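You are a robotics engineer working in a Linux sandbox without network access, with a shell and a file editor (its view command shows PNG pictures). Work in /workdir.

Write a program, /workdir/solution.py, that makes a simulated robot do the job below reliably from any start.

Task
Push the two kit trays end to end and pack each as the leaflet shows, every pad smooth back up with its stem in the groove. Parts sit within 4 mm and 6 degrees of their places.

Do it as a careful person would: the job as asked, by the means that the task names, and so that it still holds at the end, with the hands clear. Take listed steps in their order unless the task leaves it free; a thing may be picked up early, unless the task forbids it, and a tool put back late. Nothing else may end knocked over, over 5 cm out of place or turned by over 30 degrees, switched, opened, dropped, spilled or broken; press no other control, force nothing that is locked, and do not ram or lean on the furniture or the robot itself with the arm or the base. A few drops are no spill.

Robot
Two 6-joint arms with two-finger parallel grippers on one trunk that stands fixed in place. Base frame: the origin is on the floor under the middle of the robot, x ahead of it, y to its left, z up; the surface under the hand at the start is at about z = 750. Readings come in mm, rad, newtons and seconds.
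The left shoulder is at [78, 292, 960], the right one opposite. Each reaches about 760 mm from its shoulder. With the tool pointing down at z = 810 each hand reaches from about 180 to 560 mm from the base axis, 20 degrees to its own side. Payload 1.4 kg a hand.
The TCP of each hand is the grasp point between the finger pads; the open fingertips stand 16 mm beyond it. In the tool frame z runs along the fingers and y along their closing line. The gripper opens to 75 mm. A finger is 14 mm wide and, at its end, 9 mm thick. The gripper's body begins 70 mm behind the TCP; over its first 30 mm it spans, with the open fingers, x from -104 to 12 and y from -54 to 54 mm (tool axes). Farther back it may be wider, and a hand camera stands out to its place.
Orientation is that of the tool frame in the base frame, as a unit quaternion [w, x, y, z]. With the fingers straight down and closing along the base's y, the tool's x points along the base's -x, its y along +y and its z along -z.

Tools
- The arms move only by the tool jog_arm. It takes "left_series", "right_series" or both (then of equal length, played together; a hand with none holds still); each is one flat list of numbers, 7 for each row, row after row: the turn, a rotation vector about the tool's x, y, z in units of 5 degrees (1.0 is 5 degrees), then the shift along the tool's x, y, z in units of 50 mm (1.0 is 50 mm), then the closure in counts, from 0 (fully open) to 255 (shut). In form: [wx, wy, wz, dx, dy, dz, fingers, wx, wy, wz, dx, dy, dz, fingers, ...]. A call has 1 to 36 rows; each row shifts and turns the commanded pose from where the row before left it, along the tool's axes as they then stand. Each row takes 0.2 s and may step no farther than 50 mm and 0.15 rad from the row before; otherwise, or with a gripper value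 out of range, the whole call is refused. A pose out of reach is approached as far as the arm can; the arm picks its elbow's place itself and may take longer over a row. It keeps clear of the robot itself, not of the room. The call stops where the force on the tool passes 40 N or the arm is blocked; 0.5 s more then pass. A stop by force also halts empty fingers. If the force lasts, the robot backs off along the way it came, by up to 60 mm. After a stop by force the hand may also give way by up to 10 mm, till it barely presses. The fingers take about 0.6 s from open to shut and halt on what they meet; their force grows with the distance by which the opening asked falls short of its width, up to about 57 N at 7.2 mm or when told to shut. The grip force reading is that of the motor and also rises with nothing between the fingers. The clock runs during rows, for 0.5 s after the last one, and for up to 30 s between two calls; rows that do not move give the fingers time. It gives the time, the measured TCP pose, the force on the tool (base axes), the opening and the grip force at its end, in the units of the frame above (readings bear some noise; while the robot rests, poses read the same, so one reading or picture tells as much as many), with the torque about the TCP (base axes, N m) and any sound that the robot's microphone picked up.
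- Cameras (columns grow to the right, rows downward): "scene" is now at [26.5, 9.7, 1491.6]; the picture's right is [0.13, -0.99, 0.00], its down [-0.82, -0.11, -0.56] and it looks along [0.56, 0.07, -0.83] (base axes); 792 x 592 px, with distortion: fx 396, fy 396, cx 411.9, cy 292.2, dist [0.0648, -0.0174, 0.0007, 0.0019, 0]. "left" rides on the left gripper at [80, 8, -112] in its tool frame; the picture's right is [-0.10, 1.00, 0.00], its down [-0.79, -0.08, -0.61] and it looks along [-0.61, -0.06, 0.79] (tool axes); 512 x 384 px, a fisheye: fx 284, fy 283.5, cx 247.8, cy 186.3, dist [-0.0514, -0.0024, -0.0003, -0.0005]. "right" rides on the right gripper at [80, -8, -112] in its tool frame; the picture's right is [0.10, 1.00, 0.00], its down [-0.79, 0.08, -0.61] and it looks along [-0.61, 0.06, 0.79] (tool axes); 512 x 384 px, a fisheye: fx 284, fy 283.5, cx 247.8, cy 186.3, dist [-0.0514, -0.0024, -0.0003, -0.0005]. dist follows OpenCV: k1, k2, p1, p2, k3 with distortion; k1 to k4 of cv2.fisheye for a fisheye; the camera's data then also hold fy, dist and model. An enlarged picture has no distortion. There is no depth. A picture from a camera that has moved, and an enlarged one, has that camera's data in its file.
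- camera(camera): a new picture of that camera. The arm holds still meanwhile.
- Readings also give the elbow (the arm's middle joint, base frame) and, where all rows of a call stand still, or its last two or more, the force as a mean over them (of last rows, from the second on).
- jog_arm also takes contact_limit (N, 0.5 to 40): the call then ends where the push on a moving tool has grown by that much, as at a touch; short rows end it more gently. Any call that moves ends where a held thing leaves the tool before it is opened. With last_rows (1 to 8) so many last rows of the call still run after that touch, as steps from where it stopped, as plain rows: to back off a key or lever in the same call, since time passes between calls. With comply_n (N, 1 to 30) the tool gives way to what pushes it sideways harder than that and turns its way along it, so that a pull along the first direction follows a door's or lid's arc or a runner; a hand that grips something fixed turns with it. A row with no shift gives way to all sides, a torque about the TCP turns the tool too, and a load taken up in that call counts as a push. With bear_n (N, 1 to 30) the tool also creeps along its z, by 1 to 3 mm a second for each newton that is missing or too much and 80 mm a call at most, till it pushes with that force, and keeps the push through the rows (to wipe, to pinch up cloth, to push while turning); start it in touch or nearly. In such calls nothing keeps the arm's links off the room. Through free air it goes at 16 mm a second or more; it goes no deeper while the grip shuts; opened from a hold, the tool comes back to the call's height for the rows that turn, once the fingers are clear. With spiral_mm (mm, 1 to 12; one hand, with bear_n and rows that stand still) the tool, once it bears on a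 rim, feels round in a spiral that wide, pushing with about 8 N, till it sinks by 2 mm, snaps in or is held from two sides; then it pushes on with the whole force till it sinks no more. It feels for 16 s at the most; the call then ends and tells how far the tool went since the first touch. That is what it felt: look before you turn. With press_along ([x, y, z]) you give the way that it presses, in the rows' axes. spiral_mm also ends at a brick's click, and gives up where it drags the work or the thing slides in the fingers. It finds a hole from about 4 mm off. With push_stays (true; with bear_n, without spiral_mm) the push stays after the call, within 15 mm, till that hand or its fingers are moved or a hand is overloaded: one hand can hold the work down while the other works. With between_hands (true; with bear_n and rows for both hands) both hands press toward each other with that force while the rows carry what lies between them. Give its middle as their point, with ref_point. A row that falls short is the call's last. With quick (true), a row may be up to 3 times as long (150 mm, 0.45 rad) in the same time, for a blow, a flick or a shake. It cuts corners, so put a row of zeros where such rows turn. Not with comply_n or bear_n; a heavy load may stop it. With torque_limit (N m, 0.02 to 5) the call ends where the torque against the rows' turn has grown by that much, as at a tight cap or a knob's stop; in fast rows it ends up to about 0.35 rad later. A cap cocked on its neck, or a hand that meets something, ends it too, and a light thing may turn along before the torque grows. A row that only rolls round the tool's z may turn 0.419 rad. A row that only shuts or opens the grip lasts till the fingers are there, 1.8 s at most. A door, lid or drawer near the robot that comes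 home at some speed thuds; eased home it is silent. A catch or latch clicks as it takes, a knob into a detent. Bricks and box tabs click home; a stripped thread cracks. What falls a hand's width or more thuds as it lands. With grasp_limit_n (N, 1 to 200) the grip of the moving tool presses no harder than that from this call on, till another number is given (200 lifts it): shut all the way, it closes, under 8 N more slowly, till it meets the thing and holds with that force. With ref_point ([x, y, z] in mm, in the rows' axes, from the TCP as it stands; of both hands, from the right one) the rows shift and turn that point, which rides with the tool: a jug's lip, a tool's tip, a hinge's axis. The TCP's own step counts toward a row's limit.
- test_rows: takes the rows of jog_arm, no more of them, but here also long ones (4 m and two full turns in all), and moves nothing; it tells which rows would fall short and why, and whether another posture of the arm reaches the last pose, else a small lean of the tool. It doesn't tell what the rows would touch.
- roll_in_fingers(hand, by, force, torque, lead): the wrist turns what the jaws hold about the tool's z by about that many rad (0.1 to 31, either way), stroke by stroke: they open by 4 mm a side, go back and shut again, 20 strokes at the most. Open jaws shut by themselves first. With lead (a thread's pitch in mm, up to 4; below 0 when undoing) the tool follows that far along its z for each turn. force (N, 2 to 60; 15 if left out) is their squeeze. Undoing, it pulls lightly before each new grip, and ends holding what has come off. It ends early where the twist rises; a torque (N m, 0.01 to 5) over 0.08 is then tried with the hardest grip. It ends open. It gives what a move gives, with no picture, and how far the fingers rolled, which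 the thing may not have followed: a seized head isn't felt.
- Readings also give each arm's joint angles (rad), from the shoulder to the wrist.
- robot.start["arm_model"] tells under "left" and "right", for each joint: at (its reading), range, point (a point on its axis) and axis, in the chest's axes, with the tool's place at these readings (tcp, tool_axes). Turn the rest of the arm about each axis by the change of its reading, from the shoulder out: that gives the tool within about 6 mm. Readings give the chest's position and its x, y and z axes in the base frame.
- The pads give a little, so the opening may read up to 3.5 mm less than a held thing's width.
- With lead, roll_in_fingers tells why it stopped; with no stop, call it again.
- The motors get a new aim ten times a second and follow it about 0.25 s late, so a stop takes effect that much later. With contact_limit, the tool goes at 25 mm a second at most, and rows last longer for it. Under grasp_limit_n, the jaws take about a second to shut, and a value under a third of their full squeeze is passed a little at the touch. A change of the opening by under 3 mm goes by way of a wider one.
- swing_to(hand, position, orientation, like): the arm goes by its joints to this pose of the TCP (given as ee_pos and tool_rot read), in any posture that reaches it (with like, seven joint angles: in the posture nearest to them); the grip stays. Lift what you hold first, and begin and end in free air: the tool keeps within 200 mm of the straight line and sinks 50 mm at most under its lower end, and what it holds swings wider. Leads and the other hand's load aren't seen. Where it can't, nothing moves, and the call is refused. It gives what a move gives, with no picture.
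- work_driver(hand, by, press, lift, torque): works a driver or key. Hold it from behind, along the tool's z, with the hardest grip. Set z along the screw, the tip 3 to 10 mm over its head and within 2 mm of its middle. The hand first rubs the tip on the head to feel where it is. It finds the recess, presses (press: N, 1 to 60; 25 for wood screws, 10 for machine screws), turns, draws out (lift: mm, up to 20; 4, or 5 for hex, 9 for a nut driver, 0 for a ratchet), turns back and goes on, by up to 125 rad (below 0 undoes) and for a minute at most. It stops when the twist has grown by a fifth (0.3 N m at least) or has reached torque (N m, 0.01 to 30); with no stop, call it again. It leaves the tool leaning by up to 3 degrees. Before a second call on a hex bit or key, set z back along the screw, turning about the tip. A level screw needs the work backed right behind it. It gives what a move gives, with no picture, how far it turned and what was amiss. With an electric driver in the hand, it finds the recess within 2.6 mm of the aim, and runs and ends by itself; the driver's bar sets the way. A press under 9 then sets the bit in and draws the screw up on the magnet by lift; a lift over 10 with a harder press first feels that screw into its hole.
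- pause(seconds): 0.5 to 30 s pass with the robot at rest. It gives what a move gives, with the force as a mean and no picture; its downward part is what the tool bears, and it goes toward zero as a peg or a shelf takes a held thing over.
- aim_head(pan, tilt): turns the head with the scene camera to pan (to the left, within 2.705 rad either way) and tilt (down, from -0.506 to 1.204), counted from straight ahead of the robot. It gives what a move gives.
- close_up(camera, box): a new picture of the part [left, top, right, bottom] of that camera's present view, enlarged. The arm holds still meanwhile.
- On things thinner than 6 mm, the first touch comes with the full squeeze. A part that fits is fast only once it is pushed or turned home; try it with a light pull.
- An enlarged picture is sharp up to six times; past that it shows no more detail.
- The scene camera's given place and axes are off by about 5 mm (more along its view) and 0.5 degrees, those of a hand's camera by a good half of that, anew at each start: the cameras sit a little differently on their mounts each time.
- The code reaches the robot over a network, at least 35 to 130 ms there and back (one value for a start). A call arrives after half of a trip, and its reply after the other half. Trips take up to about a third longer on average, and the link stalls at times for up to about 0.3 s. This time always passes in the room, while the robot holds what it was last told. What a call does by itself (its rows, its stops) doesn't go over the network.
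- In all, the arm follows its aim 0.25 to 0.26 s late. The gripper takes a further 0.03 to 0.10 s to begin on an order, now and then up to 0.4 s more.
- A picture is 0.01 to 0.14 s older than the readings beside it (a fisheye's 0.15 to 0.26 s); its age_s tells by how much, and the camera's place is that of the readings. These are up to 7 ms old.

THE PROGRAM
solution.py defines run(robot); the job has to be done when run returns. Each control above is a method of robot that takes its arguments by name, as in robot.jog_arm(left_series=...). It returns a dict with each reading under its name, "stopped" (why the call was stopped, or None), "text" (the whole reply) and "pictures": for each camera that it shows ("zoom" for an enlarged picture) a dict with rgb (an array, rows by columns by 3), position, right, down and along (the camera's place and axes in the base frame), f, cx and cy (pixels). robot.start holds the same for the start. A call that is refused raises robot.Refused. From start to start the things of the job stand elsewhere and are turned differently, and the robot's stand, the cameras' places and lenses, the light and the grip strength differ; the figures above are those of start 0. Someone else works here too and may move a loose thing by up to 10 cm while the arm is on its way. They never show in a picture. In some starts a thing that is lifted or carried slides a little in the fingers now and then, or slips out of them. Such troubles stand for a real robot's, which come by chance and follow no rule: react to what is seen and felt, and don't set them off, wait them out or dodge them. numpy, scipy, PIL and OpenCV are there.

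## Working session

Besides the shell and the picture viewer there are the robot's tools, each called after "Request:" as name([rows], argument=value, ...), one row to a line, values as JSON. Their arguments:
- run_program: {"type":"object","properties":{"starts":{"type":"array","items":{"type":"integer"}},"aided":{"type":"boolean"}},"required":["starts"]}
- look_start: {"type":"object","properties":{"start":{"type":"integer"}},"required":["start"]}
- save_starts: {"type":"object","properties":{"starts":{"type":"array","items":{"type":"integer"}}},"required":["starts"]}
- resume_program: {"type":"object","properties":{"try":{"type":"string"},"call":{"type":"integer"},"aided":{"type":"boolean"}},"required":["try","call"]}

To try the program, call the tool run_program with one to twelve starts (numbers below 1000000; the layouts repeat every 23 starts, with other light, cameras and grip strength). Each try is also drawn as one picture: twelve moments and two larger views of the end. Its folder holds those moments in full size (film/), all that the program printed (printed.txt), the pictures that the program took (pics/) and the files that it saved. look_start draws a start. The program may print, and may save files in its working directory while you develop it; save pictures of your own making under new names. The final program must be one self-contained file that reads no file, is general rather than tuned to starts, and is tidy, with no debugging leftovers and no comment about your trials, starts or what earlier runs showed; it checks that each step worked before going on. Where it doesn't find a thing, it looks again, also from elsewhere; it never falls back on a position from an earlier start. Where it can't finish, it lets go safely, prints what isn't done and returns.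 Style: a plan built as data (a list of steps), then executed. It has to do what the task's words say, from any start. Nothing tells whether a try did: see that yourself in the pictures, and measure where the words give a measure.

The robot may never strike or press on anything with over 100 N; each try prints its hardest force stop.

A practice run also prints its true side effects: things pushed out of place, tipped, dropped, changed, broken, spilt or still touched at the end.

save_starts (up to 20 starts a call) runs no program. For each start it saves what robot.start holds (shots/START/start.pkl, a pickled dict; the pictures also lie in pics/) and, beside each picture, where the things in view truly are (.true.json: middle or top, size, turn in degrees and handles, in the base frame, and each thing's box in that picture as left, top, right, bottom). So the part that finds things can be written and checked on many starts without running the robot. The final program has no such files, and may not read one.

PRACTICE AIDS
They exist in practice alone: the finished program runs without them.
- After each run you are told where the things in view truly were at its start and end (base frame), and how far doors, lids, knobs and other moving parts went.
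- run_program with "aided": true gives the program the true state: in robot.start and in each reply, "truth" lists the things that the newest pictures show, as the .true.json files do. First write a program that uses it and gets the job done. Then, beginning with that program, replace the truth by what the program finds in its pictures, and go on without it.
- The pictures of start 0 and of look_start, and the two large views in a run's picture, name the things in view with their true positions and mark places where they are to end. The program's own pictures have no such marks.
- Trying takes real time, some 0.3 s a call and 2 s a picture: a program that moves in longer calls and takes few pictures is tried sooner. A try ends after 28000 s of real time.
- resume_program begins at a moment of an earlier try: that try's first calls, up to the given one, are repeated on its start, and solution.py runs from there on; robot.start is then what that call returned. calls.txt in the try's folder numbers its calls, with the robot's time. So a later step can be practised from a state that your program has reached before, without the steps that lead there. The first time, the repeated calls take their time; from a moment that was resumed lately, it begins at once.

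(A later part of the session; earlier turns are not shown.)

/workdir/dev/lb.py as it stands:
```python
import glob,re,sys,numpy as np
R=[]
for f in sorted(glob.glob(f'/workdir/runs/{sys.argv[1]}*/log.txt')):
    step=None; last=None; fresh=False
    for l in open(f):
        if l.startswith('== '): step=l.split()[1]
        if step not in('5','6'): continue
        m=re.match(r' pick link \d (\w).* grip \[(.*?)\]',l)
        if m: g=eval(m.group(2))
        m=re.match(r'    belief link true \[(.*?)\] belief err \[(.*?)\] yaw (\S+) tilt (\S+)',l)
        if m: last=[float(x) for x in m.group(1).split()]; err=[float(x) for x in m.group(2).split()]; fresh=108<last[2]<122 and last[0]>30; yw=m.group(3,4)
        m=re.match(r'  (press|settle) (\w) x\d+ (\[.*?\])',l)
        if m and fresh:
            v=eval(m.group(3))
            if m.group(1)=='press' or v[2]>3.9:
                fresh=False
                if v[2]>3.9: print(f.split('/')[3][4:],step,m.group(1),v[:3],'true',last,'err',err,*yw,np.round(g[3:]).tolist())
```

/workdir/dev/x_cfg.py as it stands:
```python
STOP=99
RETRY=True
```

```bash
cd /workdir; cat src/40_arm.py src/55_bench.py
```

```text
# ---------------------------------------------------------------- moving

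DOWN = about("y", 180)


class Trouble(Exception):
    """A step did not work."""


def between(start, end, share):
    step = difference(end, start) * share
    return moved(start, step[:3], step[3:])


def raised(frame, height):
    return moved(frame, (0, 0, height))


class Friction:
    """How far each joint's command has to lead it: a bias, and a band that turns with its way."""

    USUAL = np.c_[np.zeros(6), np.array([3.7, 11, 7, 3, 7, 5.5]) * 1e-3]

    def __init__(self):
        self.mean = self.USUAL.copy()
        self.cov = np.tile(np.diag([5e-3, 1e-3]) ** 2, (6, 1, 1))

    def lead(self, way):
        return self.mean[:, 0] + way * self.mean[:, 1]

    def way(self, lead):
        return np.clip((lead - self.mean[:, 0]) / self.mean[:, 1], -1, 1)

    def doubt(self, angle):
        self.cov += np.diag([angle, angle / 8]) ** 2

    def fade(self, travel):
        """What was learnt holds only near the posture where it was learnt."""
        self.mean += (self.USUAL - self.mean) * (1 - np.exp(-travel / np.array([500, 4000])))
        self.doubt(math.sqrt(1 + travel / 15) * 1e-3)

    def learn(self, way, lead):
        rows = np.c_[np.ones(6), way] * (np.abs(way) == 1)[:, None]
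        shared = np.einsum("nij,nj->ni", self.cov, rows)
        gain = shared / ((rows * shared).sum(1) + 2e-3 ** 2)[:, None]
        self.mean += gain * np.clip(lead - self.lead(way), -0.015, 0.015)[:, None]
        self.mean = np.clip(self.mean, (-0.035, 0.001), (0.035, 0.02))
        self.cov -= gain[:, :, None] * shared[:, None]


class Arm:
    """One arm. Its goals are true poses; the world's error model turns them into commands."""

    SOFTNESS = 1 / np.array([80, 80, 80, 12, 10, 10])

    def __init__(self, robot, world, side):
        self.robot, self.world, self.side = robot, world, side
        self.chain, self.friction = Chain(robot.start, side), Friction()
        self.load, self.closure, self.parked = NO_LOAD, 0.0, False
        self.fingers = Thing(side + " hand", None)
        self.read(robot.start)
        self.command = self.reading
        self.mount = inverse(self.reading) @ View(robot.start["pictures"][side]).given
        world.add_arm(self)

    def read(self, reply):
        self.reading = quaternion_pose(reply[self.side + "_ee_pos"], reply[self.side + "_tool_rot"])
        self.angles = np.array(reply[self.side + "_joint angles"])[Chain.JOINTS]
        self.gap, self.force = reply[self.side + "_finger_gap"], np.array(reply[self.side + "_force"])
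        self.fingers.shape = hand_shape(round(self.gap))

    @property
    def hand(self):
        return self.world.hand(self)

    def limbs(self):
        """Shapes and poses of the upper arm, the forearm and the hand's camera."""
        _, points, axes = self.chain.links(self.angles)
        along = [(points[i + 1] - points[i]) / np.linalg.norm(points[i + 1] - points[i]) for i in (1, 2)]
        return [(LIMB, frame_of([np.cross(axes[1], z), axes[1], z], point))
                for z, point in zip(along, points[1:])] + [(CAMERA, self.hand)]

    def aim(self, goal):
        """The reading that the hand gives when it truly is at a pose."""
        reading = goal
        for _ in range(3):
            reading = inverse(self.world.warp(self, self.chain.posture(reading)[0])) @ goal
        return reading

    def spare(self, goal):
        """The room (mm) that the arm has left at a pose; below 0 it can't get there."""
        reading = self.aim(goal)
        return min(self.chain.posture(reading)[1], self.chain.from_body(reading))

    def within_reach(self, goal):
        """The nearest pose that the arm gets to."""
        for _ in range(3):
            reading = self.aim(goal)
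            goal = self.chain.within_reach(reading) @ inverse(reading) @ goal
        return goal

    def bear(self, load):
        """From now on the hand carries this load."""
        self.friction.doubt(0.01 * abs(load.mass - self.load.mass))
        self.load = load

    def droop(self, reading):
        """How far the load bends each joint."""
        return self.SOFTNESS * self.chain.weight(self.chain.posture(reading)[0], self.load, own=False)

    def lead(self):
        """How far each joint's command leads it, beyond what the load takes."""
        step = difference(self.command, self.reading)
        return np.linalg.solve(self.chain.jacobian(self.reading), step) + self.droop(self.reading)

    def send(self, commands, **options):
        """Play commanded poses, one a row."""
        rows = []
        for command in commands + commands[-1:]:
            step, self.command = to_six(inverse(self.command) @ command), command
            rows.append([*step[3:] / (5 * DEG), *step[:3] / 50, self.closure])
        for first in range(0, len(rows), 36):
            series = [float(number) for row in rows[first:first + 36] for number in row]
            try:
                reply = self.robot.jog_arm(**{self.side + "_series": series}, **options)
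            except self.robot.Refused as refusal:
                self.command = self.reading
                raise Trouble(f"a move of the {self.side} arm was refused ({refusal})") from refusal
            self.read(reply)
            short = any("out of reach" in key for key in reply) and first + 36 >= len(rows) and self.trails()
            if reply["stopped"] or short:
                self.command = self.reading
                raise Trouble(f"the {self.side} arm was stopped ({reply['stopped'] or 'out of reach'})")

    def trails(self):
        """Whether the hand is farther from its command than soft joints explain."""
        return np.abs(difference(self.command, self.reading) / sigmas(30, 12)).max() > 1

    def route(self, goals, pace):
        """Readings, a row apart, on straight lines through the goals; the wrist turns as its joints allow."""
        path = [self.reading]
        for end in map(self.aim, goals):
            start = path[-1]
            first, last = self.chain.posture(start)[0], self.chain.posture(end)[0]
            for share in np.arange(1, 8) / 8 if np.abs(last - first).max() > 0.4 else ():
                via = self.chain.forward(first + share * (last - first))
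                via[:3, 3] = between(start, end, share)[:3, 3]
                path.append(self.chain.within_reach(via))
            path.append(end)
        steps = [difference(end, start) for start, end in zip(path, path[1:])]
        marks = np.cumsum([0] + [max(np.linalg.norm(step[:3]), 400 * np.linalg.norm(step[3:]), 1e-6) for step in steps])
        count = math.ceil(1.5 * marks[-1] / pace)
        shares = np.arange(1, count + 1) / count
        places = np.interp(marks[-1] * shares ** 2 * (3 - 2 * shares), marks, np.arange(len(path)))
        return [between(path[int(at)], path[int(at) + 1], at % 1) for at in places if at < len(steps)] + path[-1:]

    def move(self, *goals, pace=36.0, free=True):
        """Go through true poses, at most pace mm a row; free tells that the hand ends touching nothing."""
        if self.spare(goals[-1]) < 0:
            raise Trouble(f"the {self.side} arm can't reach there")
        way, commands, before = self.friction.way(self.lead()), [], self.reading
        step = difference(self.aim(goals[-1]), before)
        travel = np.linalg.norm(step[:3]) + 200 * np.linalg.norm(step[3:])
        self.friction.fade(travel)
        for reading in self.route(goals, pace):
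            jacobian = self.chain.jacobian(reading)
            way = np.clip(way + np.linalg.solve(jacobian, difference(reading, before)) / 1.5e-3, -1, 1)
            lead, before = jacobian @ (self.friction.lead(way) - self.droop(reading)), reading
            commands += self.bridge(commands[-1] if commands else self.command, moved(reading, lead[:3], lead[3:]))
        self.parked = False
        self.world.fade(self, travel)
        self.send(commands)
        if free:
            self.friction.learn(way, self.lead())

    @staticmethod
    def bridge(start, end):
        """The rows that lead from one command to the next."""
        step = difference(end, start)
        count = int(max(np.linalg.norm(step[:3]) / 49, np.linalg.norm(step[3:]) / 0.145)) + 1
        return [between(start, end, share) for share in np.arange(1, count + 1) / count]

    def off(self, goal):
        """How far the hand is from a pose, in mm; height counts less, and a degree as 1.2 mm."""
        return np.linalg.norm(difference(goal, self.hand) / sigmas((1, 1, 1.5), 0.85))

    def work_to(self, goal, within=1.3):
        """Work the soft joints up to a pose; False if something is in the way."""
        friction, misses = copy.deepcopy(self.friction), [self.off(goal)]
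        while misses[-1] > within and len(misses) < (10 if min(misses) < 3.9 else 6):
            self.move(goal, pace=15)
            misses.append(self.off(goal))
            within *= 1.12
        if misses[-1] < 3.9:
            return True
        self.friction = friction
        return False

    def settle(self, goal, within=1.3):
        if not self.work_to(goal, within):
            raise Trouble(f"the {self.side} hand did not get to its place")

    def press(self, goal, within=1.5):
        """Work up to a pose that something may block."""
        friction = copy.deepcopy(self.friction)
        for _ in range(3):
            self.move(goal, pace=6)
            if self.off(goal) < within:
                break
        self.friction = friction

    def open(self, gap, **options):
        """Set the fingers to a gap in mm, 0 to shut them; in the same row the arm stops bearing a load."""
        relief = self.chain.jacobian(self.reading) @ self.droop(self.reading)
        self.bear(NO_LOAD)
        self.closure = 255 * (1 - gap / 75)
        self.send([moved(self.command, relief[:3], relief[3:])], **options)

    def park(self):
        """Get out of the way; a hand that holds something stays over the table."""
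        if not self.parked:
            here, outward = self.hand, 1 if self.side == "left" else -1
            aside = flat(200, 560 * outward, 1000, 50 * outward) @ about("y", -15) @ DOWN
            if self.load.mass:
                aside = self.within_reach(moved(here, (400, 430 * outward, 960) - here[:3, 3]))
            self.move(self.within_reach(raised(here, max(0, 960 - here[2, 3]))), aside)
            self.parked = True

# ---------------------------------------------------------------- the bench

class Bench:
    """The robot and the things before it. Trays count from the right."""

    def __init__(self, robot):
        self.world = World()
        self.right, self.left = self.arms = [Arm(robot, self.world, side) for side in ("right", "left")]
        self.sight = Sight(robot, self.world, self.arms)
        self.things = {name: [Thing(f"{name} {number}", kind.shape, kind) for number in (1, 2)]
                       for name, kind in KINDS.items()}
        self.trays, self.packed, self.row = self.things["tray"], {}, None

    def place(self, thing):
        return self.world.place(thing)

    def held(self, arm):
        """The part that an arm holds, if any."""
        return next((thing for thing in self.world.things if thing.holder is arm and thing.kind), None)

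    def content(self, tray, kind):
        """The part of a kind that is packed in a tray, if any."""
        return next((part for part in self.things[kind] if self.packed.get(part) is tray), None)

    def use(self, arm):
        """Clear the way for one arm, or for the head's view alone."""
        for other in self.arms:
            if other is not arm:
                other.park()
        return arm

    def nearer_arm(self, point):
        return self.left if point[1] > 0 else self.right

    def clearance(self, points, ignored):
        """The least distance from points to the things that lie about."""
        least = 50.0
        for thing in self.world.things:
            if thing is not ignored and not thing.holder:
                local = carry(inverse(self.place(thing)), points)
                local = local[np.linalg.norm(local - thing.shape.middle, axis=1) < 180]
                for planes in thing.shape.blockers if len(local) else ():
                    least = min(least, (local @ planes[:, :3].T + planes[:, 3]).max(1).min())
        return least

    def expect(self, arm, thing):
        """A thing has to be where it is believed to be, as the head or this hand sees it."""
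        if not (self.sight.look(arm, thing)[0] or self.sight.look(arm, thing)[0]):
            raise Trouble(f"{thing.name} is not where it was")

    def track(self, arm, thing):
        """Follow a thing that the hand is moving, with whichever camera sees it."""
        if not self.sight.look(None, thing)[0]:
            self.expect(arm, thing)

    def locate(self, *things):
        """Make sure where things of one kind are: look where they were, else search."""
        for attempt in range(2):
            known = [thing for thing in things if thing.frame is not None]
            seen = dict(zip(known, self.sight.look(None, *known))) if known else {}
            lost = [thing for thing in things if not seen.get(thing)]
            if not lost:
                return
            if all(arm.parked for arm in self.arms):
                break
            self.use(None)
        kinds = [lost[0].kind] + [fallen(thing.kind, thing.fell_at) for thing in lost if thing.fell_at is not None]
        for seek, kind in [(self.sight.find, kind) for kind in kinds] + [(self.search_by_hand, kind) for kind in kinds[::-1]]:
            lost = lost and seek(lost, kind)
        if lost:
            raise Trouble(f"{lost[0].name} was not found")

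    def search_by_hand(self, lost, kind):
        """Go over a kind's region with a hand's camera; returns the things that are still missing."""
        (near, far), ys = kind.region
        free = [arm for arm in self.arms if not self.held(arm)]
        rows = np.linspace(*ys, 2 * math.ceil((ys[1] - ys[0]) / 360) + 1)[1::2]
        for x, y in itertools.product(np.arange(near + 70, far + 50, 120), rows):
            arm = self.use(min(free, key=lambda each: each is not self.nearer_arm((x, y))))
            arm.closure = 0
            arm.move(arm.within_reach(pose((min(x - 40, 470), y, TABLE + 215)) @ DOWN))
            lost = self.sight.find(lost, kind._replace(region=((x - 75, x + 75), (y - 180, y + 180))), arm)
            if not lost:
                break
        self.use(None)
        return lost


def survey(bench):
    """Find everything, then learn how each arm truly stands from its own camera."""
    bench.use(None)
    bench.sight.turn_head(0.0)
    for things in bench.things.values():
        bench.locate(*things)
    bench.trays.sort(key=lambda tray: bench.place(tray)[1, 3])
    for arm, tray, outward in zip(bench.arms, bench.trays, (-1, 1)):
        bench.use(arm)
        x, y = bench.place(tray)[:2, 3]
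        for roll, tilt in ((0, 10), (50, 10), (0, 40)):
            over = flat(x, y, TABLE + 103, roll * outward) @ about("y", -tilt) @ DOWN @ pose((0, 0, -150))
            arm.move(arm.within_reach(over))
            bench.sight.look(arm, arm.fingers, *sorted(bench.trays, key=lambda other: other is not tray))
```

```bash
cd /workdir; cp -r src src_bak_4; python dev/rel.py 077 link | cut -c1-220; echo; python dev/lb.py 077 | cut -c1-200 | head -60
```

```text
35 #5r true -1,2,20 e42 y0 err 1.3,-1.2,-3.7 rot 1.4,-1.0,0.0 > -1,2,17 e52 hand 0,0,-4 > 0,2,17 e48 y0 seen 0,0,0,0,0,0
35 #6r true 0,1,16 e31 y0 err -0.4,-1.4,0.8 rot 3.6,-0.3,-0.2 > 1,2,-1 e17 hand 2,0,-2 > 1,2,0 e16 y-2 seen 2,2,0,0,0,-1
36 #5r true 1,1,14 e17 y0 err 0.5,-0.7,0.0 rot -0.2,-0.6,-0.4 > 1,0,0 e17 hand -1,0,1 > 1,0,0 e17 y0 seen 3,1,0,0,0,0
36 #6r true 0,4,17 e39 y0 err -0.6,-1.8,1.0 rot 8.1,-0.1,-0.1 > 0,4,0 e16 hand 1,0,-2 > 0,4,0 e16 y0 seen 2,4,0,0,0,0
38 #5l true 0,2,13 e17 y0 err 0.1,-1.1,0.8 rot -0.0,-0.0,-0.1 > 1,2,-1 e17 hand 2,-1,1 > 1,2,0 e16 y1 seen 3,2,-1,0,0,1
38 #6r true 0,2,12 e18 y0 err 1.1,-1.0,1.1 rot 1.8,-1.0,-0.1 > 0,3,0 e16 hand -4,-1,0 > 0,3,0 e16 y0 seen 0,2,0,0,-1,0
39 #5r true 0,1,13 e45 y0 err 0.3,-1.3,-0.4 rot -0.5,0.2,-0.2 > 0,3,0 e17 hand -1,-2,-2 > 0,3,0 e17 y0 seen -1,3,-1,0,0,0
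39 #6r true 1,1,12 e19 y-1 err -1.1,-1.6,-1.8 rot 0.6,0.1,-0.5 > 1,1,0 e16 hand 2,0,0 > 1,1,0 e16 y-1 seen 2,2,-1,0,0,-1
40 #5r true 2,1,12 e17 y1 err 0.8,-0.7,-1.4 rot 0.2,-0.3,0.2 > 1,0,0 e17 hand -3,1,1 > 1,0,0 e16 y0 seen 3,1,0,0,0,0
40 #6r true 2,3,15 e17 y0 err -1.1,-3.3,1.2 rot 0.3,-0.6,-0.0 > 1,3,0 e16 hand 0,0,0 > 1,3,0 e16 y0 seen 2,2,0,0,0,0
41 #5r true 2,1,13 e18 y0 err -1.3,-0.5,0.8 rot 1.1,-0.3,0.3 > 1,2,0 e16 hand 0,-2,0 > 1,2,0 e17 y1 seen 2,2,0,0,1,0
41 #6r true 1,0,14 e17 y0 err -0.3,-0.8,-0.3 rot 0.1,-0.3,0.4 > 0,0,0 e16 hand -1,0,-1 > 0,0,0 e16 y0 seen 2,1,1,0,-1,0
43 #5r true -1,-2,13 e21 y-1 err 0.7,0.2,-0.3 rot -1.3,-0.1,-0.1 > 0,-2,-1 e17 hand -2,-1,1 > 0,-2,0 e16 y0 seen 0,-1,0,0,0,0
43 #6r true 0,-5,15 e34 y0 err 0.0,3.0,-0.3 rot -0.5,-0.1,-0.1 > 1,-7,-1 e17 hand -2,0,0 > 1,-5,0 e16 y0 seen 1,-4,0,0,-1,0
44 #5r true 1,2,14 e17 y0 err -0.2,-1.5,0.1 rot 1.7,-0.0,0.2 > 1,1,0 e16 hand -2,2,0 > 1,1,0 e16 y-1 seen 2,1,0,0,0,0
44 #6r true 2,-2,22 e23 y-2 err -1.2,0.9,-2.4 rot 0.2,-0.5,-0.1 > -2,-2,0 e17 hand 0,0,-1 > -2,-2,0 e17 y0 seen -2,-2,-1,0,-1,0
45 #5l true 2,0,14 e17 y1 err -0.8,0.1,-0.6 rot -0.1,-0.3,0.0 > 1,0,-1 e17 hand -1,0,1 > 1,0,0 e16 y1 seen 2,0,0,0,0,0
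45 #6r true 1,-1,13 e19 y0 err 0.5,0.4,-1.5 rot 0.3,0.5,0.2 > 2,1,0 e16 hand -4,0,-2 > 2,1,0 e16 y1 seen 2,1,0,0,0,1
46 #5l true 0,-1,12 e17 y0 err -0.1,-0.4,0.3 rot -0.5,-0.1,-0.4 > 1,-1,0 e16 hand 0,0,0 > 1,-1,0 e16 y0 seen 1,-1,0,0,0,0
46 #6r true -1,1,12 e18 y0 err 2.2,-0.9,-0.0 rot 0.1,-1.1,-0.0 > -1,2,0 e17 hand -5,-2,0 > -1,2,0 e17 y0 seen 0,1,-1,0,-1,0
49 #5r true 1,0,14 e17 y0 err -0.4,0.3,-0.7 rot -1.5,-0.3,-0.2 > 1,0,0 e17 hand -3,0,0 > 1,0,0 e16 y0 seen 1,0,0,0,0,0
49 #6r true -1,0,12 e26 y0 err 0.1,0.5,0.0 rot 3.9,-0.3,-0.4 > -1,2,0 e17 hand 0,-2,0 > -1,2,0 e16 y0 seen 0,1,0,0,-1,0

start39 6 press [1.8, 0.8, 5.4] true [46.4, -38.4, 116.0] err [-1.4, 0.3, -1.7] -91.0 2 [12.0, -12.0, 89.0]
start39 6 press [1.4, 1.4, 7.1] true [45.4, -39.4, 117.0] err [-2.5, 0.5, 0.1] -91.0 8 [12.0, -12.0, 89.0]
start39 6 press [-0.3, 0.4, 6.6] true [48.4, -40.3, 115.0] err [-0.9, 0.9, -0.3] -93.0 6 [12.0, -12.0, 89.0]
start39 6 settle [2.4, 1.1, 5.6] true [44.4, -38.5, 115.0] err [-0.6, 0.4, -0.9] -92.0 4 [12.0, -12.0, 89.0]
start40 5 settle [2.0, 2.6, 6.7] true [46.3, -38.8, 113.0] err [0.2, -1.6, 0.8] -90.0 1 [31.0, -31.0, 86.0]
start40 5 settle [4.3, 3.1, 7.3] true [46.3, -40.8, 114.0] err [-0.3, -1.2, 0.3] -91.0 3 [31.0, -31.0, 86.0]
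start40 5 settle [2.8, 4.7, 8.6] true [49.3, -38.9, 117.0] err [0.1, -1.0, 0.5] -90.0 3 [31.0, -31.0, 86.0]
start40 5 settle [2.4, 4.1, 6.9] true [45.3, -39.8, 114.0] err [0.3, -0.3, 0.2] -90.0 1 [31.0, -31.0, 86.0]
start40 5 settle [3.3, 3.3, 7.5] true [45.3, -39.8, 114.0] err [0.8, -0.9, -0.5] -90.0 0 [31.0, -31.0, 86.0]
start40 5 settle [2.2, 4.7, 7.1] true [44.3, -40.8, 112.0] err [0.5, -0.9, -0.2] -90.0 2 [31.0, -31.0, 86.0]
start40 5 settle [2.1, 4.1, 7.2] true [49.3, -38.9, 115.0] err [0.9, -0.3, -0.4] -90.0 2 [31.0, -31.0, 86.0]
start40 5 settle [3.0, 3.2, 7.2] true [48.3, -40.8, 115.0] err [0.2, 0.3, -0.1] -90.0 3 [31.0, -31.0, 86.0]
start41 5 settle [3.5, 2.8, 8.3] true [45.7, -37.2, 115.0] err [-0.2, -0.6, 1.0] -90.0 1 [35.0, -35.0, 85.0]
start41 5 settle [3.7, 3.3, 8.2] true [43.7, -40.2, 114.0] err [-0.9, -1.3, 1.0] -90.0 1 [35.0, -35.0, 85.0]
start41 5 settle [3.9, 4.5, 8.2] true [48.7, -39.2, 118.0] err [0.3, -0.8, 0.2] -90.0 1 [35.0, -35.0, 85.0]
start43 5 press [2.4, 2.2, 8.1] true [45.0, -38.0, 116.0] err [1.3, -0.1, -1.6] -90.0 1 [20.0, -20.0, 88.0]
start43 6 press [1.5, 1.0, 7.1] true [48.7, -39.2, 119.0] err [-1.4, 0.2, -2.5] -90.0 2 [12.0, -12.0, 89.0]
start44 6 press [1.9, 0.6, 5.6] true [49.0, -42.0, 116.0] err [-2.3, 1.2, -3.2] -91.0 1 [12.0, -12.0, 89.0]
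start44 6 press [0.6, 0.7, 4.7] true [47.0, -43.0, 118.0] err [-1.0, -0.7, -4.0] -92.0 8 [12.0, -12.0, 89.0]
start49 5 settle [1.5, 2.4, 5.7] true [45.0, -40.0, 112.0] err [-0.3, -0.1, 0.0] -90.0 0 [24.0, -24.0, 88.0]
start49 6 press [1.2, 1.1, 9.9] true [44.0, -38.0, 116.0] err [0.2, 0.1, 0.3] -90.0 1 [-12.0, -12.0, -89.0]
```

```bash
cd /workdir; cat src/20_shapes.py; cat dev/debug.py | head -150
```

```text
# ---------------------------------------------------------------- shapes
# Each shape is a set of convex solids. A tray's frame lies under its middle, x away from the
# groove's side and y towards the cable's end; a part's axes are those of its tray when packed.

def block(xs, ys, zs):
    return np.array([(x, y, z) for x in xs for y in ys for z in zs], float)


def slab(half_x, half_y, radius, levels, centre=(0, 0)):
    """An upright solid with rounded corners; levels are (height, inset) pairs."""
    angles = np.arange(32) * math.pi / 16 + math.pi / 32
    ring = np.c_[np.cos(angles), np.sin(angles)]
    core = np.sign(ring) * (half_x - radius, half_y - radius) + centre
    return np.vstack([np.c_[core + ring * (radius - inset), np.full(32, z)] for z, inset in levels])


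def peg(centre, radius, low, high):
    return slab(radius, radius, radius, [(low, 0), (high, 0)], centre)


def axle(levels):
    """A round solid along y; levels are (y, radius) pairs."""
    angles = np.arange(48) * math.pi / 24
    return np.vstack([np.c_[r * np.cos(angles), np.full(48, y), r * np.sin(angles)] for y, r in levels])


def prism(profile, ys):
    return np.array([(x, y, z) for x, z in profile for y in ys], float)


def sheet(plan, zs):
    return np.array([(x, y, z) for x, y in plan for z in zs], float)


def planes_of(solid):
    return np.unique(ConvexHull(solid).equations.round(3), axis=0)


class Shape:
    """tone: its colour; step: the spacing of outline points; rough: how far (mm) the real outline
    strays; share and length: how much of the outline must be found; drawn: how many of the
    solids give an outline; marks: solids of the opposite tone; walls: what hides other things,
    where not the solids themselves; telltale: points that have its tone only if it is the right
    way round."""

    def __init__(self, solids, tone, step=2.0, rough=0.15, share=0.5, length=60, drawn=None, marks=(), walls=None,
                 telltale=None):
        self.plain, solids = len(solids), [*solids, *marks]
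        self.solids, self.tone, self.step, self.rough = solids, tone, step, rough
        self.share, self.length, self.drawn, self.telltale = share, length, drawn, telltale
        self.planes = [planes_of(solid) for solid in solids]
        self.blockers = [planes_of(solid) for solid in walls] if walls else self.planes
        self.points, self.bulk = np.vstack(solids), np.vstack(walls or solids)
        self.middle = (self.points.min(0) + self.points.max(0)) / 2


TRAY = Shape(
    [slab(73.5, 117.5, 10.5, [(97, 0), (100, 0), (101.5, 0.4), (102.6, 1.5), (103, 3)])], "pulp",
    step=4.0, rough=0.25, share=0.65, length=160,
    walls=[block((-73, 73), (107, 117), (97, 103)), block((-73, 73), (-117, -106), (97, 103)),
           block((-73, -63), (-117, 117), (97, 103)), block((64, 73), (-117, 117), (97, 103)),
           block((-66, 66), (106, 109), (30, 100)), block((-66, 66), (-108, -105), (0, 100)),
           block((-66, -63), (-108, 108), (30, 100)), block((-66, -33), (-66, 28), (30, 93)),
           block((-66, -39), (-66, -35), (93, 101)), block((-66, -39), (-21, 28), (93, 101)),
           block((-66, -33), (70, 85), (30, 100)), block((12, 34), (-4, 28), (30, 96)),
           block((12, 34), (-80, -44), (30, 96)), block((12, 66), (-80, 28), (30, 69)),
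           block((34, 66), (17, 30), (30, 100)), block((57, 66), (-80, -14), (30, 94)),
           block((34, 66), (28, 71), (30, 87)), block((12, 66), (69, 107), (30, 60))],
    telltale=np.vstack([block(np.r_[-58:-38:4], np.r_[-60:-38:4, -16:22:4], [100]),
                        block(np.r_[17:32:4], np.r_[-72:-48:4], [95])]))
POST = Shape([axle([(-99.5, 38.6), (-97.3, 43.8), (-94.5, 46), (-89, 43.8), (-86.9, 38.6)]),
              axle([(-90, 19.1), (97, 19.1), (99.5, 18)]),
              np.vstack([axle([(32.9, 40), (56.8, 40)]) + (-0.3, 0, 1.1), prism([(37, 43.1)], (32.9, 56.8))]),
              peg((54.1, 44.9), 10.9, 34.9, 42.9), block((33, 54.1), (34, 55.8), (34.9, 40.9))],
             "dark", step=3.0, rough=0.3)
LINK = Shape([block((-8.7, 8.7), (-37.5, 40), (0, 14.2)), peg((0, 44.3), 10.7, 0, 16), peg((0, -45.3), 9.3, 0, 14)],
             "steel", rough=0.3, share=0.7)
PAD = Shape([slab(50.9, 43, 11.5, [(0, 1.7), (1.7, 0), (6.4, 0), (7.9, 1.5)]), block((-63, -49), (-4.2, 4.2), (1, 7.4))],
            "dark", step=3.0, share=0.65, telltale=block(np.r_[-61:-54:2], (-2, 0, 2), [7]))
CABLE = Shape(
    [sheet([(-41.5, -4.1), (-41.3, 5.7), (-27.7, 12.9), (-21.5, 13.7), (2, 6), (2, -2.4), (-20.4, -9.1), (-29.6, -9.3),
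            (-37.7, -6.8)], (-1.5, 9)),
     sheet([(2, 6.8), (24.2, 13.2), (34.6, 11.5), (41.5, 8.5), (45.2, 3.7), (44.5, -2.6), (34.6, -8.1), (24.9, -9.1),
            (2, -3)], (-1.5, 8)),
     carry(flat(15, 0, 0, -8.4), block((-1.4, 20.5), (-7.2, 7.1), (7, 16.3))), block((-35.6, -20), (-1.5, 6.8), (7, 15.2))],
    "dark", rough=0.4, share=0.5, length=50,
    marks=[carry(flat(15, 0, 0, -8.4), block((20.5, 32), (-5.3, 4.8), (11.8, 16.1))),
           block((-41.9, -35.6), (-1, 5.7), (14, 15.3)),
           sheet([(0.1, 4.2), (2.6, 4.7), (3.5, -1.6), (2.7, -6), (-0.2, -6), (-1.4, 1.3)], (9.5, 11)),
           sheet([(3.7, -2), (-3.7, -12.4), (-5.2, -11.6), (0.6, 1.5)], (11.8, 13.2))])
CREST = [(-28.2, 1, 0), (-23, 1.5, -1.4), (-19.5, 0.8, -2.7), (-14.7, 2.1, -0.9), (-9.3, 2.8, -0.4), (-4.7, 1, -2.2),
         (-2.7, 1.6, -1.8), (0, 1.4, -1.4), (3.8, 1.1, -2.2), (10.3, 2.5, -1.4), (15.3, 1.1, -2.4),
         (19.6, 2.6, -1.7), (24.1, 1, -2), (28, 1.6, 0.8)]
CREST_HEIGHT = 28.2
POUCH = Shape([sheet([(x, y) for x, *ys in pair for y in ys], (CREST_HEIGHT, CREST_HEIGHT + 0.2))
               for pair in zip(CREST, CREST[1:])],
              "grey", step=1.0, rough=0.3, share=0.5, length=40, walls=[block((-33, 33), (-2.5, 2.5), (0, 29))])
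LIMB = Shape([peg((0, 0), 42, -30, 290)[::4]], "any")
CAMERA = Shape([block((10, 95), (-16, 16), (-125, -88))], "any")
FINGER = [(16, 6.2, -5.1, 0.4, 3.0), (12, 6.5, -9.3, 0.5, 3.5), (0, 7, -17, 0, 5.2), (-12, 7.3, -27, 0.5, 7.0),
          (-25, 7.5, -39.5, 1.4, 12.1), (-38, 7.5, -54, 2.9, 17.5), (-50, 7.5, -78, 4, 22.5), (-64, 8, -100, 4, 25)]


@functools.lru_cache(None)
def hand_shape(gap):
    """The gripper in the tool's frame; FINGER gives z, both edges' x, and the inner and outer y."""
    levels = [np.array([(front, inner, z), (front, outer, z), (back, inner, z), (back, 0.8 * outer, z)])
              + (0, gap / 2, 0) for z, front, back, inner, outer in FINGER]
    pieces = [np.vstack(pair) * (1, side, 1) for pair in zip(levels, levels[1:]) for side in (1, -1)]
    body = [block((-104, 10), (-50, 50), (-85, -64)), peg((-44, 0), 36, -250, -85)[::4]]
    walls = [np.vstack(pieces[first:last:2]) for first, last in ((0, 6), (1, 6), (6, 14), (7, 14))]
    return Shape(pieces + body, "dark", share=0.7, length=150, drawn=10, walls=walls + body)


def hand_points(gap):
    """Points all over what the gripper and its camera can touch with, in the tool's frame."""
    def filled(*spans):
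        return block(*(np.linspace(low, high, int(abs(high - low) / 9) + 2) for low, high in spans))

    fingers = [filled((back, 7), (side * gap / 2, side * (gap / 2 + thick)), zs) for side in (1, -1)
               for zs, back, thick in (((3, -8), -33, 8.5), ((-8, -16), -34, 14.5), ((-16, -32), -53, 16.5),
                                       ((-32, -50), -75, 22.5), ((-50, -70), -100, 27))]
    return np.vstack(fingers + [filled((-104, 12), (-54, 54), (-70, -75)), filled((68, 92), (-20, 20), (-100, -124)),
                                filled((12, 66), (-12, 12), (-100, -105))])
# ---- development only
import pickle, time, json
np.set_printoptions(precision=1, suppress=True, linewidth=200)
import builtins
_log=open('log.txt','w',buffering=1); _moves=open('moves.txt','w',buffering=1)
def print(*a,**k): builtins.print(*a,file=_log)
def say(*a): print(*a); builtins.print(*a)
_count=[0]; _shown=[]; _T0=time.time()
def six(f): return np.round(to_six(f)/sigmas(1,1),1).tolist()
def _draw(view,items,fits):
    im=np.ascontiguousarray((255*(view.rgb/255.)**.6).astype('u1'))
    for shape,rel,others,color in fits:
        for p in edges(view,shape,rel,others)[1]: cv2.circle(im,tuple((p*16).astype(int)),12,color,-1,cv2.LINE_AA,4)
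    return im
_obs=World.observe; _match=World.match; _learn=World.learn; _pic=Sight.picture
_last={}
def _picture(self,arm,points):
    v=_pic(self,arm,points)
    if v is not None: _count[0]+=1; v.n=_count[0]; v.fits=[]
    return v
def _m(self,view,thing,slack=0.0):
    f=_match(self,view,thing,slack); _last.setdefault('fits',[]).append(f); return f
def _save(view): cv2.imwrite(f'v{view.n:03d}.jpg',_draw(view,None,view.fits)[:,:,::-1],[cv2.IMWRITE_JPEG_QUALITY,88])
def _o(self,view,thing):
    _last['fits']=[]; before=self.relative(view,thing); others=self.around(view,thing)
    r=_obs(self,view,thing); f=max(_last['fits'],key=lambda f:f.share)
    print(f"  v{view.n} {view.arm.side[0] if view.arm else 's'} {thing.name}: {r} {'/'.join(f'{g.share:.2f}' for g in _last['fits'])} L{f.length:.0f} d={six(inverse(before)@(self.relative(view,thing) if r else f.pose))}")
    view.fits.append((thing.shape,self.relative(view,thing) if r else f.pose,others,(0,255,0) if r else (255,0,0))); _save(view)
    return r
World.observe=_o; World.match=_m; Sight.picture=_picture
_admit=Sight.admit
def _a(self,thing,frame,*a):
    r=_admit(self,thing,frame,*a); print(f'  v{_count[0]} admit {thing.name} {r}',six(self.world.place(thing) if r else frame)); return r
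Sight.admit=_a
_find=Sight.find
_NAME={'tray':'kit tray','post':'kit post','link':'kit link arm','pad':'kit charging pad','pouch':'kit screw pouch','cable':'kit cable bundle'}
def _true(kind,t):
    f=flat(*t['centre'],t['yaw']+(90 if kind in('tray','link','pad') else 0))@pose(-np.array(_MID.get(kind,(0,0,51)),float)); f[2,3]=KINDS[kind].heights[0]; return f
def _f(self,things,*a,**k):
    lost=_find(self,things,*a,**k); kind=things[0].kind
    if lost: say('VISION missed',len(lost),kind.name,'hand' if len(a)>1 else 'head')
    if _rb[0].truth:
        _rb[0].camera(camera='scene'); T=[_true(kind.name,t) for t in _rb[0].truth if t['name']==_NAME[kind.name]]
        for th in things:
            if th in lost or not T: continue
            f=self.world.place(th); g=min(T,key=lambda g:np.linalg.norm((g-f)[:3,3])); d=np.linalg.norm((g-f)[:3,3]); h=wrapped(heading(g)-heading(f))
            if d>35 or abs(h)>8: say(f'VISION wrong {th.name} {d:.0f} {h:.0f}')
    if FIX and not _B[0].row and a:
        _rb[0].camera(camera='scene'); T=[_true(kind.name,t) for t in _rb[0].truth if t['name']==_NAME[kind.name]]
        for th in things:
            if th in lost: continue
            f=self.world.place(th); g=min(T,key=lambda g:np.linalg.norm((g-f)[:3,3])); d=np.linalg.norm((g-f)[:3,3]); h=wrapped(heading(g)-heading(f))
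            if d>22 or abs(h)>8: say(f'VISION wrong {th.name} {d:.0f} {h:.0f}'); self.world.drop(th); lost.append(th)
        for th in lost[:]:
            for g in T:
                if all(o.shape is not th.shape or np.linalg.norm((self.world.place(o)-g)[:3,3])>22 for o in self.world.things):
                    self.world.put(th,g,sigmas((5,5,.5),(.5,.5,1))); r=self.look(None,th); say('VISION fixed',th.name,r); lost.remove(th); break
    return lost
Sight.find=_f
def calib(world):
    for k in world.blocks:
        if isinstance(k,tuple) and k[1] in('joints','mount','stand'): print('   ',k[0].side,k[1],world.value(k)/(DEG if k[1] in('joints','sag') else sigmas(1,1)))
    print('    scene',world.value('scene')/sigmas(1,1))
# ---- harness: call count, truth, saved states
class _Robot:
    def __init__(s,r): s.r=r; s.n=0; s.start=r.start; s.Refused=r.Refused; s.truth=[]; s.t=0
    def __getattr__(s,k):
        f=getattr(s.r,k)
        def g(**kw):
            if s.n>1500: raise RuntimeError('too many calls')
            o=f(**kw); s.n+=1; s.t=o.get('time_s',s.t)
            if o.get('truth'): s.truth=o['truth']; _watch(s,k)
            if o.get('stopped'): print('  STOPPED',o['stopped'])
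            for l in o.get('text','').splitlines():
                if any(w in l.lower() for w in('sound','heard','thud','click')): print('  SOUND',l[:200])
            if k=='jog_arm':
                side='left' if 'left_series' in kw else 'right'
                _moves.write(f"{s.n} t{s.t:.1f} {side[0]} rows {len(kw[side+'_series'])//7} q {np.round(o[side+'_joint angles'],2).tolist()} p {o[side+'_ee_pos']} gap {o[side+'_finger_gap']} F {o[side+'_force']} \n")
                for kk,v in o.items():
                    if kk not in _KNOWN and not kk.startswith(('left_','right_')) and 'joints allow' not in kk: print('  REPLY',s.n,kk,str(v)[:200])
            if k=='jog_arm': s.last=o
            return o
        return g
_seen={}; _KNOWN={'stopped','text','pictures','truth','time_s','chest position','chest axes','head pan, tilt'}
def _watch(r,k):
    if k not in('camera','close_up'): return
    with open('truth.jsonl','a') as f: f.write(json.dumps([r.n,r.t,[(t['name'],t['centre'],t['yaw'],t['tilt'],t['foot_top_z']) for t in r.truth],[(a.gap,six(a.hand)) for a in _B[0].arms] if _B[0] else None])+'\n')
    for t in r.truth:
        old=_seen.setdefault(t['name'],[]); c=np.array(t['centre']); full=len(old)>=(2 if t['name'].startswith('kit') else 1)
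        d=[np.linalg.norm(c-o) for o in old]
        if d and min(d)<6: old[int(np.argmin(d))]=c; continue
        if not full: old.append(c); continue
        same=[np.array(u['centre']) for u in r.truth if u['name']==t['name'] and u is not t]
        d=[x+(1e4 if any(np.linalg.norm(o-u)<6 for u in same) else 0) for x,o in zip(d,old)]; i=int(np.argmin(d))
        held=_B[0] and any(x.holder and x.kind and x.kind.name in t['name'] and np.linalg.norm(_B[0].place(x)[:3,3]-c)<60 for x in _B[0].world.things)
        if not held and not(t['name']=='kit tray' and _pushing[0]): print(f"  MOVED call {r.n} {t['name']} {old[i]} -> {c} yaw {t['yaw']} tilt {t['tilt']} z {t['foot_top_z']}")
        old[i]=c
_pushing=[0]
_G=globals(); _rb=[None]
def _names(): return {id(v):k for k,v in _G.items() if isinstance(v,(type,Shape))}
def _dump(bench,name):
    names=_names()
    class P(pickle.Pickler):
        def persistent_id(s,o):
            if o is _rb[0]: return '@robot'
            return names.get(id(o)) if isinstance(o,(type,Shape)) and getattr(o,'__module__','')==Shape.__module__ else None
    for v in bench.sight.lenses.values(): v.rgb=v.rgb[:2,:2]; v.tones={}; v.slopes={}
    P(open(name,'wb')).dump(bench)
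def _load(path):
    class U(pickle.Unpickler):
        def persistent_load(s,k): return _rb[0] if k=='@robot' else _G[k]
    b=U(open(path,'rb')).load()
    for a in b.arms:
        if not isinstance(a.load,tuple): a.load=NO_LOAD
        a.fingers.shape=hand_shape(round(a.gap))
        c=a.chain; c.twists=np.zeros((6,4,4)); c.twists[:,:3,:3]=np.cross(np.eye(3),c.axes[:,None]); c.twists[:,:3,3]=np.cross(c.points,c.axes)
    for k,ts in b.things.items():
        for t in ts: t.kind=KINDS[k]; t.__dict__.setdefault('failed_picks',[]); t.__dict__.setdefault('origin',None); t.__dict__.setdefault('fell_at',None); t.shape=KINDS[k].shape
    return b
_perform=perform; _run=run; RESUME=None; STOP=99; RETRY=False; GOON=False; FIX=False; VERB=False; ZOOM=True
def perform(bench,step):
    i=PLAN.index(step) if step in PLAN else -1; r=_rb[0]
    _B[0]=bench
    if i==STOP: _dump(bench,f'state_{i}_{r.n}.pkl')
    if i>=STOP: return True
    _dump(bench,f'state_{i}_{r.n}.pkl'); print(f'== {i} {step.what} call {r.n} t {r.t:.0f} real {time.time()-_T0:.0f}',*(['ROW',np.array(six(inverse(beside(bench,bench.trays[0]))@bench.place(bench.trays[0])))[[0,1,5]]] if i>2 else []))
    ok=_perform(bench,step) if RETRY else _once(bench,step)
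    if not ok: say('FAILED',step.what)
    if not ok and GOON and i>2 and step.action is not pack: return True
    if not ok and GOON and i>2:
        ps=[p for p in bench.things[step.arguments[0]] if p not in bench.packed]
        for p in sorted(ps,key=lambda p:(not p.holder,p.frame is not None))[:1]:
            if p.holder: p.holder.bear(NO_LOAD); p.holder.open(75)
            bench.world.drop(p); bench.packed[p]=None
        return True
    return ok
def run(robot):
    import traceback
    try: _run2(robot)
    except Exception as e: print(traceback.format_exc()); say('CRASH',repr(e)[:100])
def _run2(robot):
    r=_rb[0]=_Robot(robot)
    if RESUME:
        _,i,n=RESUME.split('/')[-1][:-4].split('_'); r.n=int(n); b=_B[0]=_load('/workdir/runs/'+RESUME)
        for s in PLAN[int(i):]:
            if not perform(b,s): print('not done',s.what); break
        try: b.use(None)
        except Trouble as e: print(e)
    else: _run(r)
    _report(r)
```

View /workdir/v/above.png

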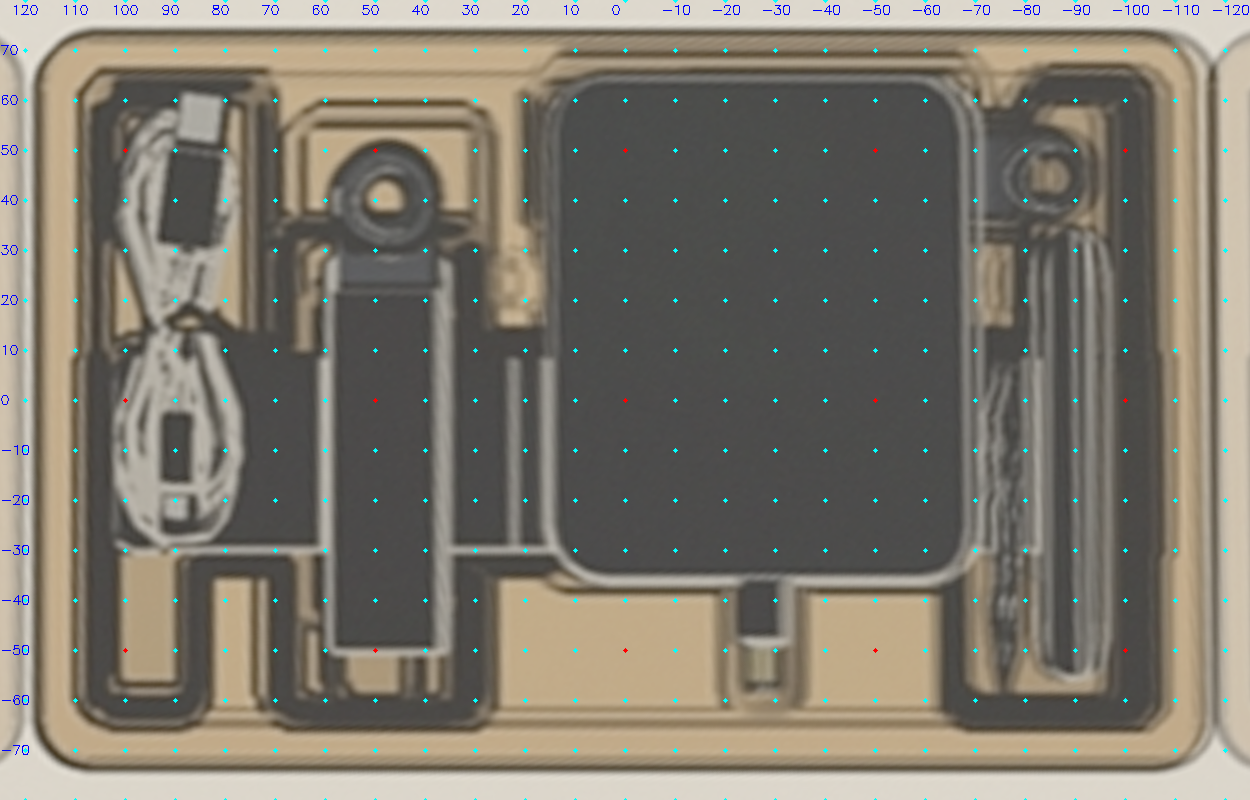

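```bash
cd /workdir; sed -n 150,260p dev/debug.py | cut -c1-260; cat dev/go.sh; cat dev/build.py
```

```text
    _report(r)
    say(f'== end call {r.n} t {r.t:.0f} real {time.time()-_T0:.0f}')
_B=[None]
_MID={'post':(7.5,0,1),'link':(0,0,8),'pad':(-11,0,4),'pouch':(0,0,15),'cable':(-.5,.8,7)}
def _tframe(k): return flat(*k['centre'][:2],750,k['yaw']+90)
def _cmp(bench,part,tray,tag='belief'):
    T=_rb[0].truth; c=carry(bench.place(part),_MID[part.kind.name]); tp=bench.place(tray)
    near=lambda name,p:min([t for t in T if name in t['name']],key=lambda t:np.linalg.norm(np.subtract(t['centre'],p)),default=None)
    t,k=near(part.kind.name+(' ' if part.kind.name in('link','cable') else ''),c),near('kit tray',tp[:3,3]+(0,0,50))
    if t and k: print(f'    {tag} {part.kind.name} true',carry(inverse(_tframe(k)),t['centre']),'belief err',carry(inverse(tp),c)-carry(inverse(_tframe(k)),t['centre']),'yaw',wrapped(t['yaw']-k['yaw']-90),'tilt',t['tilt'],'z',np.subtract(t['foot_top_z'],750))
def _report(r):
    if r.start.get('truth') is None and not r.truth: return
    r.camera(camera='scene'); T=r.truth; trays=[t for t in T if t['name']=='kit tray']; b=_B[0]
    for t in T:
        if t['name'].startswith('kit') and t not in trays and trays:
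            k=min(trays,key=lambda k:np.hypot(*np.subtract(k['centre'],t['centre'])[:2])); p=carry(inverse(_tframe(k)),t['centre'])
            if abs(p[0])<75 and abs(p[1])<120: print(' TRUE',t['name'][4:],'tray',k['centre'][1],p,'yaw',wrapped(t['yaw']-k['yaw']-90),'tilt',t['tilt'],'z',np.subtract(t['foot_top_z'],750))
    if ZOOM and b:
        for n,t in zip('RL',b.trays):
            if t.frame is not None: cv2.imwrite(f'end_{n}.jpg',_pic(b.sight,None,carry(b.place(t),TRAY.points)).rgb[:,:,::-1])
_lu=line_up
def line_up(bench,part,tray):
    try: return _lu(bench,part,tray)
    finally: _cmp(bench,part,tray)
_push=push
def push(bench,tray,goal,spot):
    print(f' push {tray.name} at {spot.point[:2]} way {spot.way[:2]} need {shortfall(spot,bench.place(tray),goal):.1f} from {six(bench.place(tray))}')
    _push(bench,tray,goal,spot); print(f'  -> left {shortfall(spot,bench.place(tray),goal):.1f} at {six(bench.place(tray))}')
_settle=Arm.work_to; _press=Arm.press
def _p(self,goal,**k):
    n=_rb[0].n; _press(self,goal,**k); print(f'  press {self.side[0]} x{_rb[0].n-n} {np.round(difference(self.hand,goal)/sigmas(1,1),1).tolist()} F {self.force}')
Arm.press=_p
def _s(self,goal,*a,**k):
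    n=_rb[0].n
    try: return _settle(self,goal,*a,**k)
    finally: print(f'  settle {self.side[0]} x{_rb[0].n-n} {np.round(difference(self.hand,goal)/sigmas(1,1),1).tolist()}'+(f' bias {self.friction.mean[:,0]*1e3} F {self.force}' if VERB else ''))
Arm.work_to=_s
_track=Bench.track
def _t(self,arm,thing):
    _pushing[0]=1
    try: _track(self,arm,thing)
    finally: _pushing[0]=0
    pass; print('    hand in thing',six(inverse(self.place(thing))@arm.hand@inverse(WEDGE)),'F',arm.force)
Bench.track=_t
def _once(bench,step):
    try: step.action(bench,*step.arguments); return True
    except Trouble as e:
        print('TROUBLE',e); return False
_pick=pick_up; _put=put_down; _open=Arm.open; _pack=pack
def pick_up(bench,part,grip):
    print(f' pick {part.name} {grip.arm.side} room {grip.room:.0f} at {six(bench.place(part))} grip {six(grip.pick@inverse(DOWN))}')
    _pick(bench,part,grip); a=grip.arm; print('  lifted gap',a.gap,'F',a.force,'lead',a.lead()*1e3,'bias',a.friction.mean[:,0]*1e3,'band',a.friction.mean[:,1]*1e3)
def put_down(bench,part,tray,packing):
    _cur[:]=bench,part,tray,packing.seat
    try: _put(bench,part,tray,packing)
    finally: _cur[:]=[]
_cur=[]
def _op(self,gap,**k):
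    if _cur: b,p,t,s=_cur
    h=self.hand; _open(self,gap,**k)
    if _cur and _rb[0].truth: _rb[0].camera(camera='scene'); _cmp(b,p,t,'after')
    pass; print(f'  open {gap:.0f}: gap {self.gap} force {_rb[0].last[self.side+"_grasp_force"]} hand moved',np.round(difference(self.hand,h)/sigmas(1,1),1).tolist())
Arm.open=_op
def pack(bench,kind,index):
    _pack(bench,kind,index)
    for p,t in bench.packed.items():
        if p.kind.name==kind and t is bench.trays[index]: print(' PACKED',p.name,'off',six(inverse(bench.place(t)@PACKING[kind].seat)@bench.place(p)),'tray',six(bench.place(t))); _cmp(bench,p,t,'packed')
PLAN[:]=[s._replace(action=pack) if s.action is _pack else s for s in PLAN]

_lg=let_go
def let_go(b,p,frame,spread,*a):
    t=min(b.trays,key=lambda t:np.linalg.norm((b.place(t)-b.place(p))[:3,3]))
    print('  release at',six(inverse(frame)@b.place(p)),'F',p.holder.force)
    if _rb[0].truth: _rb[0].camera(camera='scene'); _cmp(b,p,t,'before')
    _lg(b,p,frame,spread,*a)
_mf=misfit
def misfit(b,arm,p,t):
    o=_mf(b,arm,p,t); print(' MISFIT %s %.2f'%(p.kind.name,o),six(inverse(b.place(t)@PACKING[p.kind.name].seat)@b.place(p)),_tr(b,p.kind.name,t)); return o
_GOAL={'post':(-2,2.3,55),'link':(44.7,-40.5,82),'pad':(3.7,-27.8,99),'pouch':(-27.3,-76.7,84.5),'cable':(16,88,77)}
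def _tr(b,kind,tray):
    r=_rb[0]
    if not r.truth: return ''
    T=r.truth; tp=b.place(tray); K=[t for t in T if t['name']=='kit tray']
    if not K: return 'no tray'
    k=min(K,key=lambda t:np.linalg.norm(np.subtract(t['centre'],tp[:3,3])))
    ps=[(carry(inverse(_tframe(k)),t['centre'])-_GOAL[kind],t) for t in T if t['name']==_NAME[kind]]
    if not ps: return 'hidden'
    c,t=min(ps,key=lambda p:np.linalg.norm(p[0]))
    return 'true %.0f,%.0f,%.0f e%.0f y%.0f'%(*c,np.ptp(t['foot_top_z']),(t['yaw']-k['yaw']+45)%90-45)
_gp=gauge_pouch; _fp=fit_pouch; _SH=[]
def fit_pouch(views):
    o=_fp(views); _last['score']=o[2]; _last['views']=[(dict(v.__dict__,arm=None,tones={},slopes={}),t) for v,t in views]
    for v,t in views: v.fits.append((POUCH,t@o[1],[],(0,255,0))); _save(v)
    return o
def _ptrue(b,tray):
    r=_rb[0]
    if not r.truth: return ''
    r.camera(camera='scene'); T=r.truth; tp=b.place(tray)
    k=min([t for t in T if t['name']=='kit tray'],key=lambda t:np.linalg.norm(np.subtract(t['centre'],tp[:3,3])))
    ps=[(carry(inverse(_tframe(k)),t['centre']),t) for t in T if 'pouch' in t['name']]
    ps=[p for p in ps if abs(p[0][1])<118 and abs(p[0][0])<80]
    if not ps: return 'hidden'
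    c,t=ps[0]; e=t['foot_top_z'][1]-t['foot_top_z'][0]; p=math.degrees(math.asin(min(e/72.5,1))-math.atan2(30,66))
    return 'true %.0f,%.0f,%.0f p%.0f y%.0f l%d'%(*(c-(-27.3,-76.7,84.5)),p,wrapped(t['yaw']-k['yaw']-90),t['tilt']-90)
def gauge_pouch(b,arm,part,tray):
    try: o=_gp(b,arm,part,tray); p=o[0]
    except Trouble: print(' GAUGE fail %.2f'%_last.get('score',0),_ptrue(b,tray)); raise
    rel=inverse(b.place(tray))@b.place(part); s=six(rel)
    print(' GAUGE %s %.0f,%.0f,%.0f p%.1f y%.0f l%.0f'%(arm.side[0],*(carry(rel,(0,0,15))-(-27.3,-76.7,84.5)),p,s[5],s[3]),'s%.2f'%_last['score'],_ptrue(b,tray)); return o
#!/bin/bash
# usage: go.sh STOP [RUN/state_file] [extra python]
cd /workdir; { echo "STOP=$1"; [ -n "$2" ] && echo "RESUME='$2'"; echo "$3"; } > dev/x_cfg.py; python dev/build.py dev/debug.py dev/x_cfg.py
import glob,sys
def text(upto=None):
    return "\n".join(open(f).read().rstrip("\n")+"\n" for f in sorted(glob.glob('/workdir/src/*.py')) if upto is None or f.split('/')[-1][:2]<=upto)
if __name__=='__main__':
    t=text()
    for extra in sys.argv[1:]: t+="\n\n"+open(extra).read()
    compile(t,'solution.py','exec'); open('/workdir/solution.py','w').write(t); print(len(t.splitlines()),'lines')
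```

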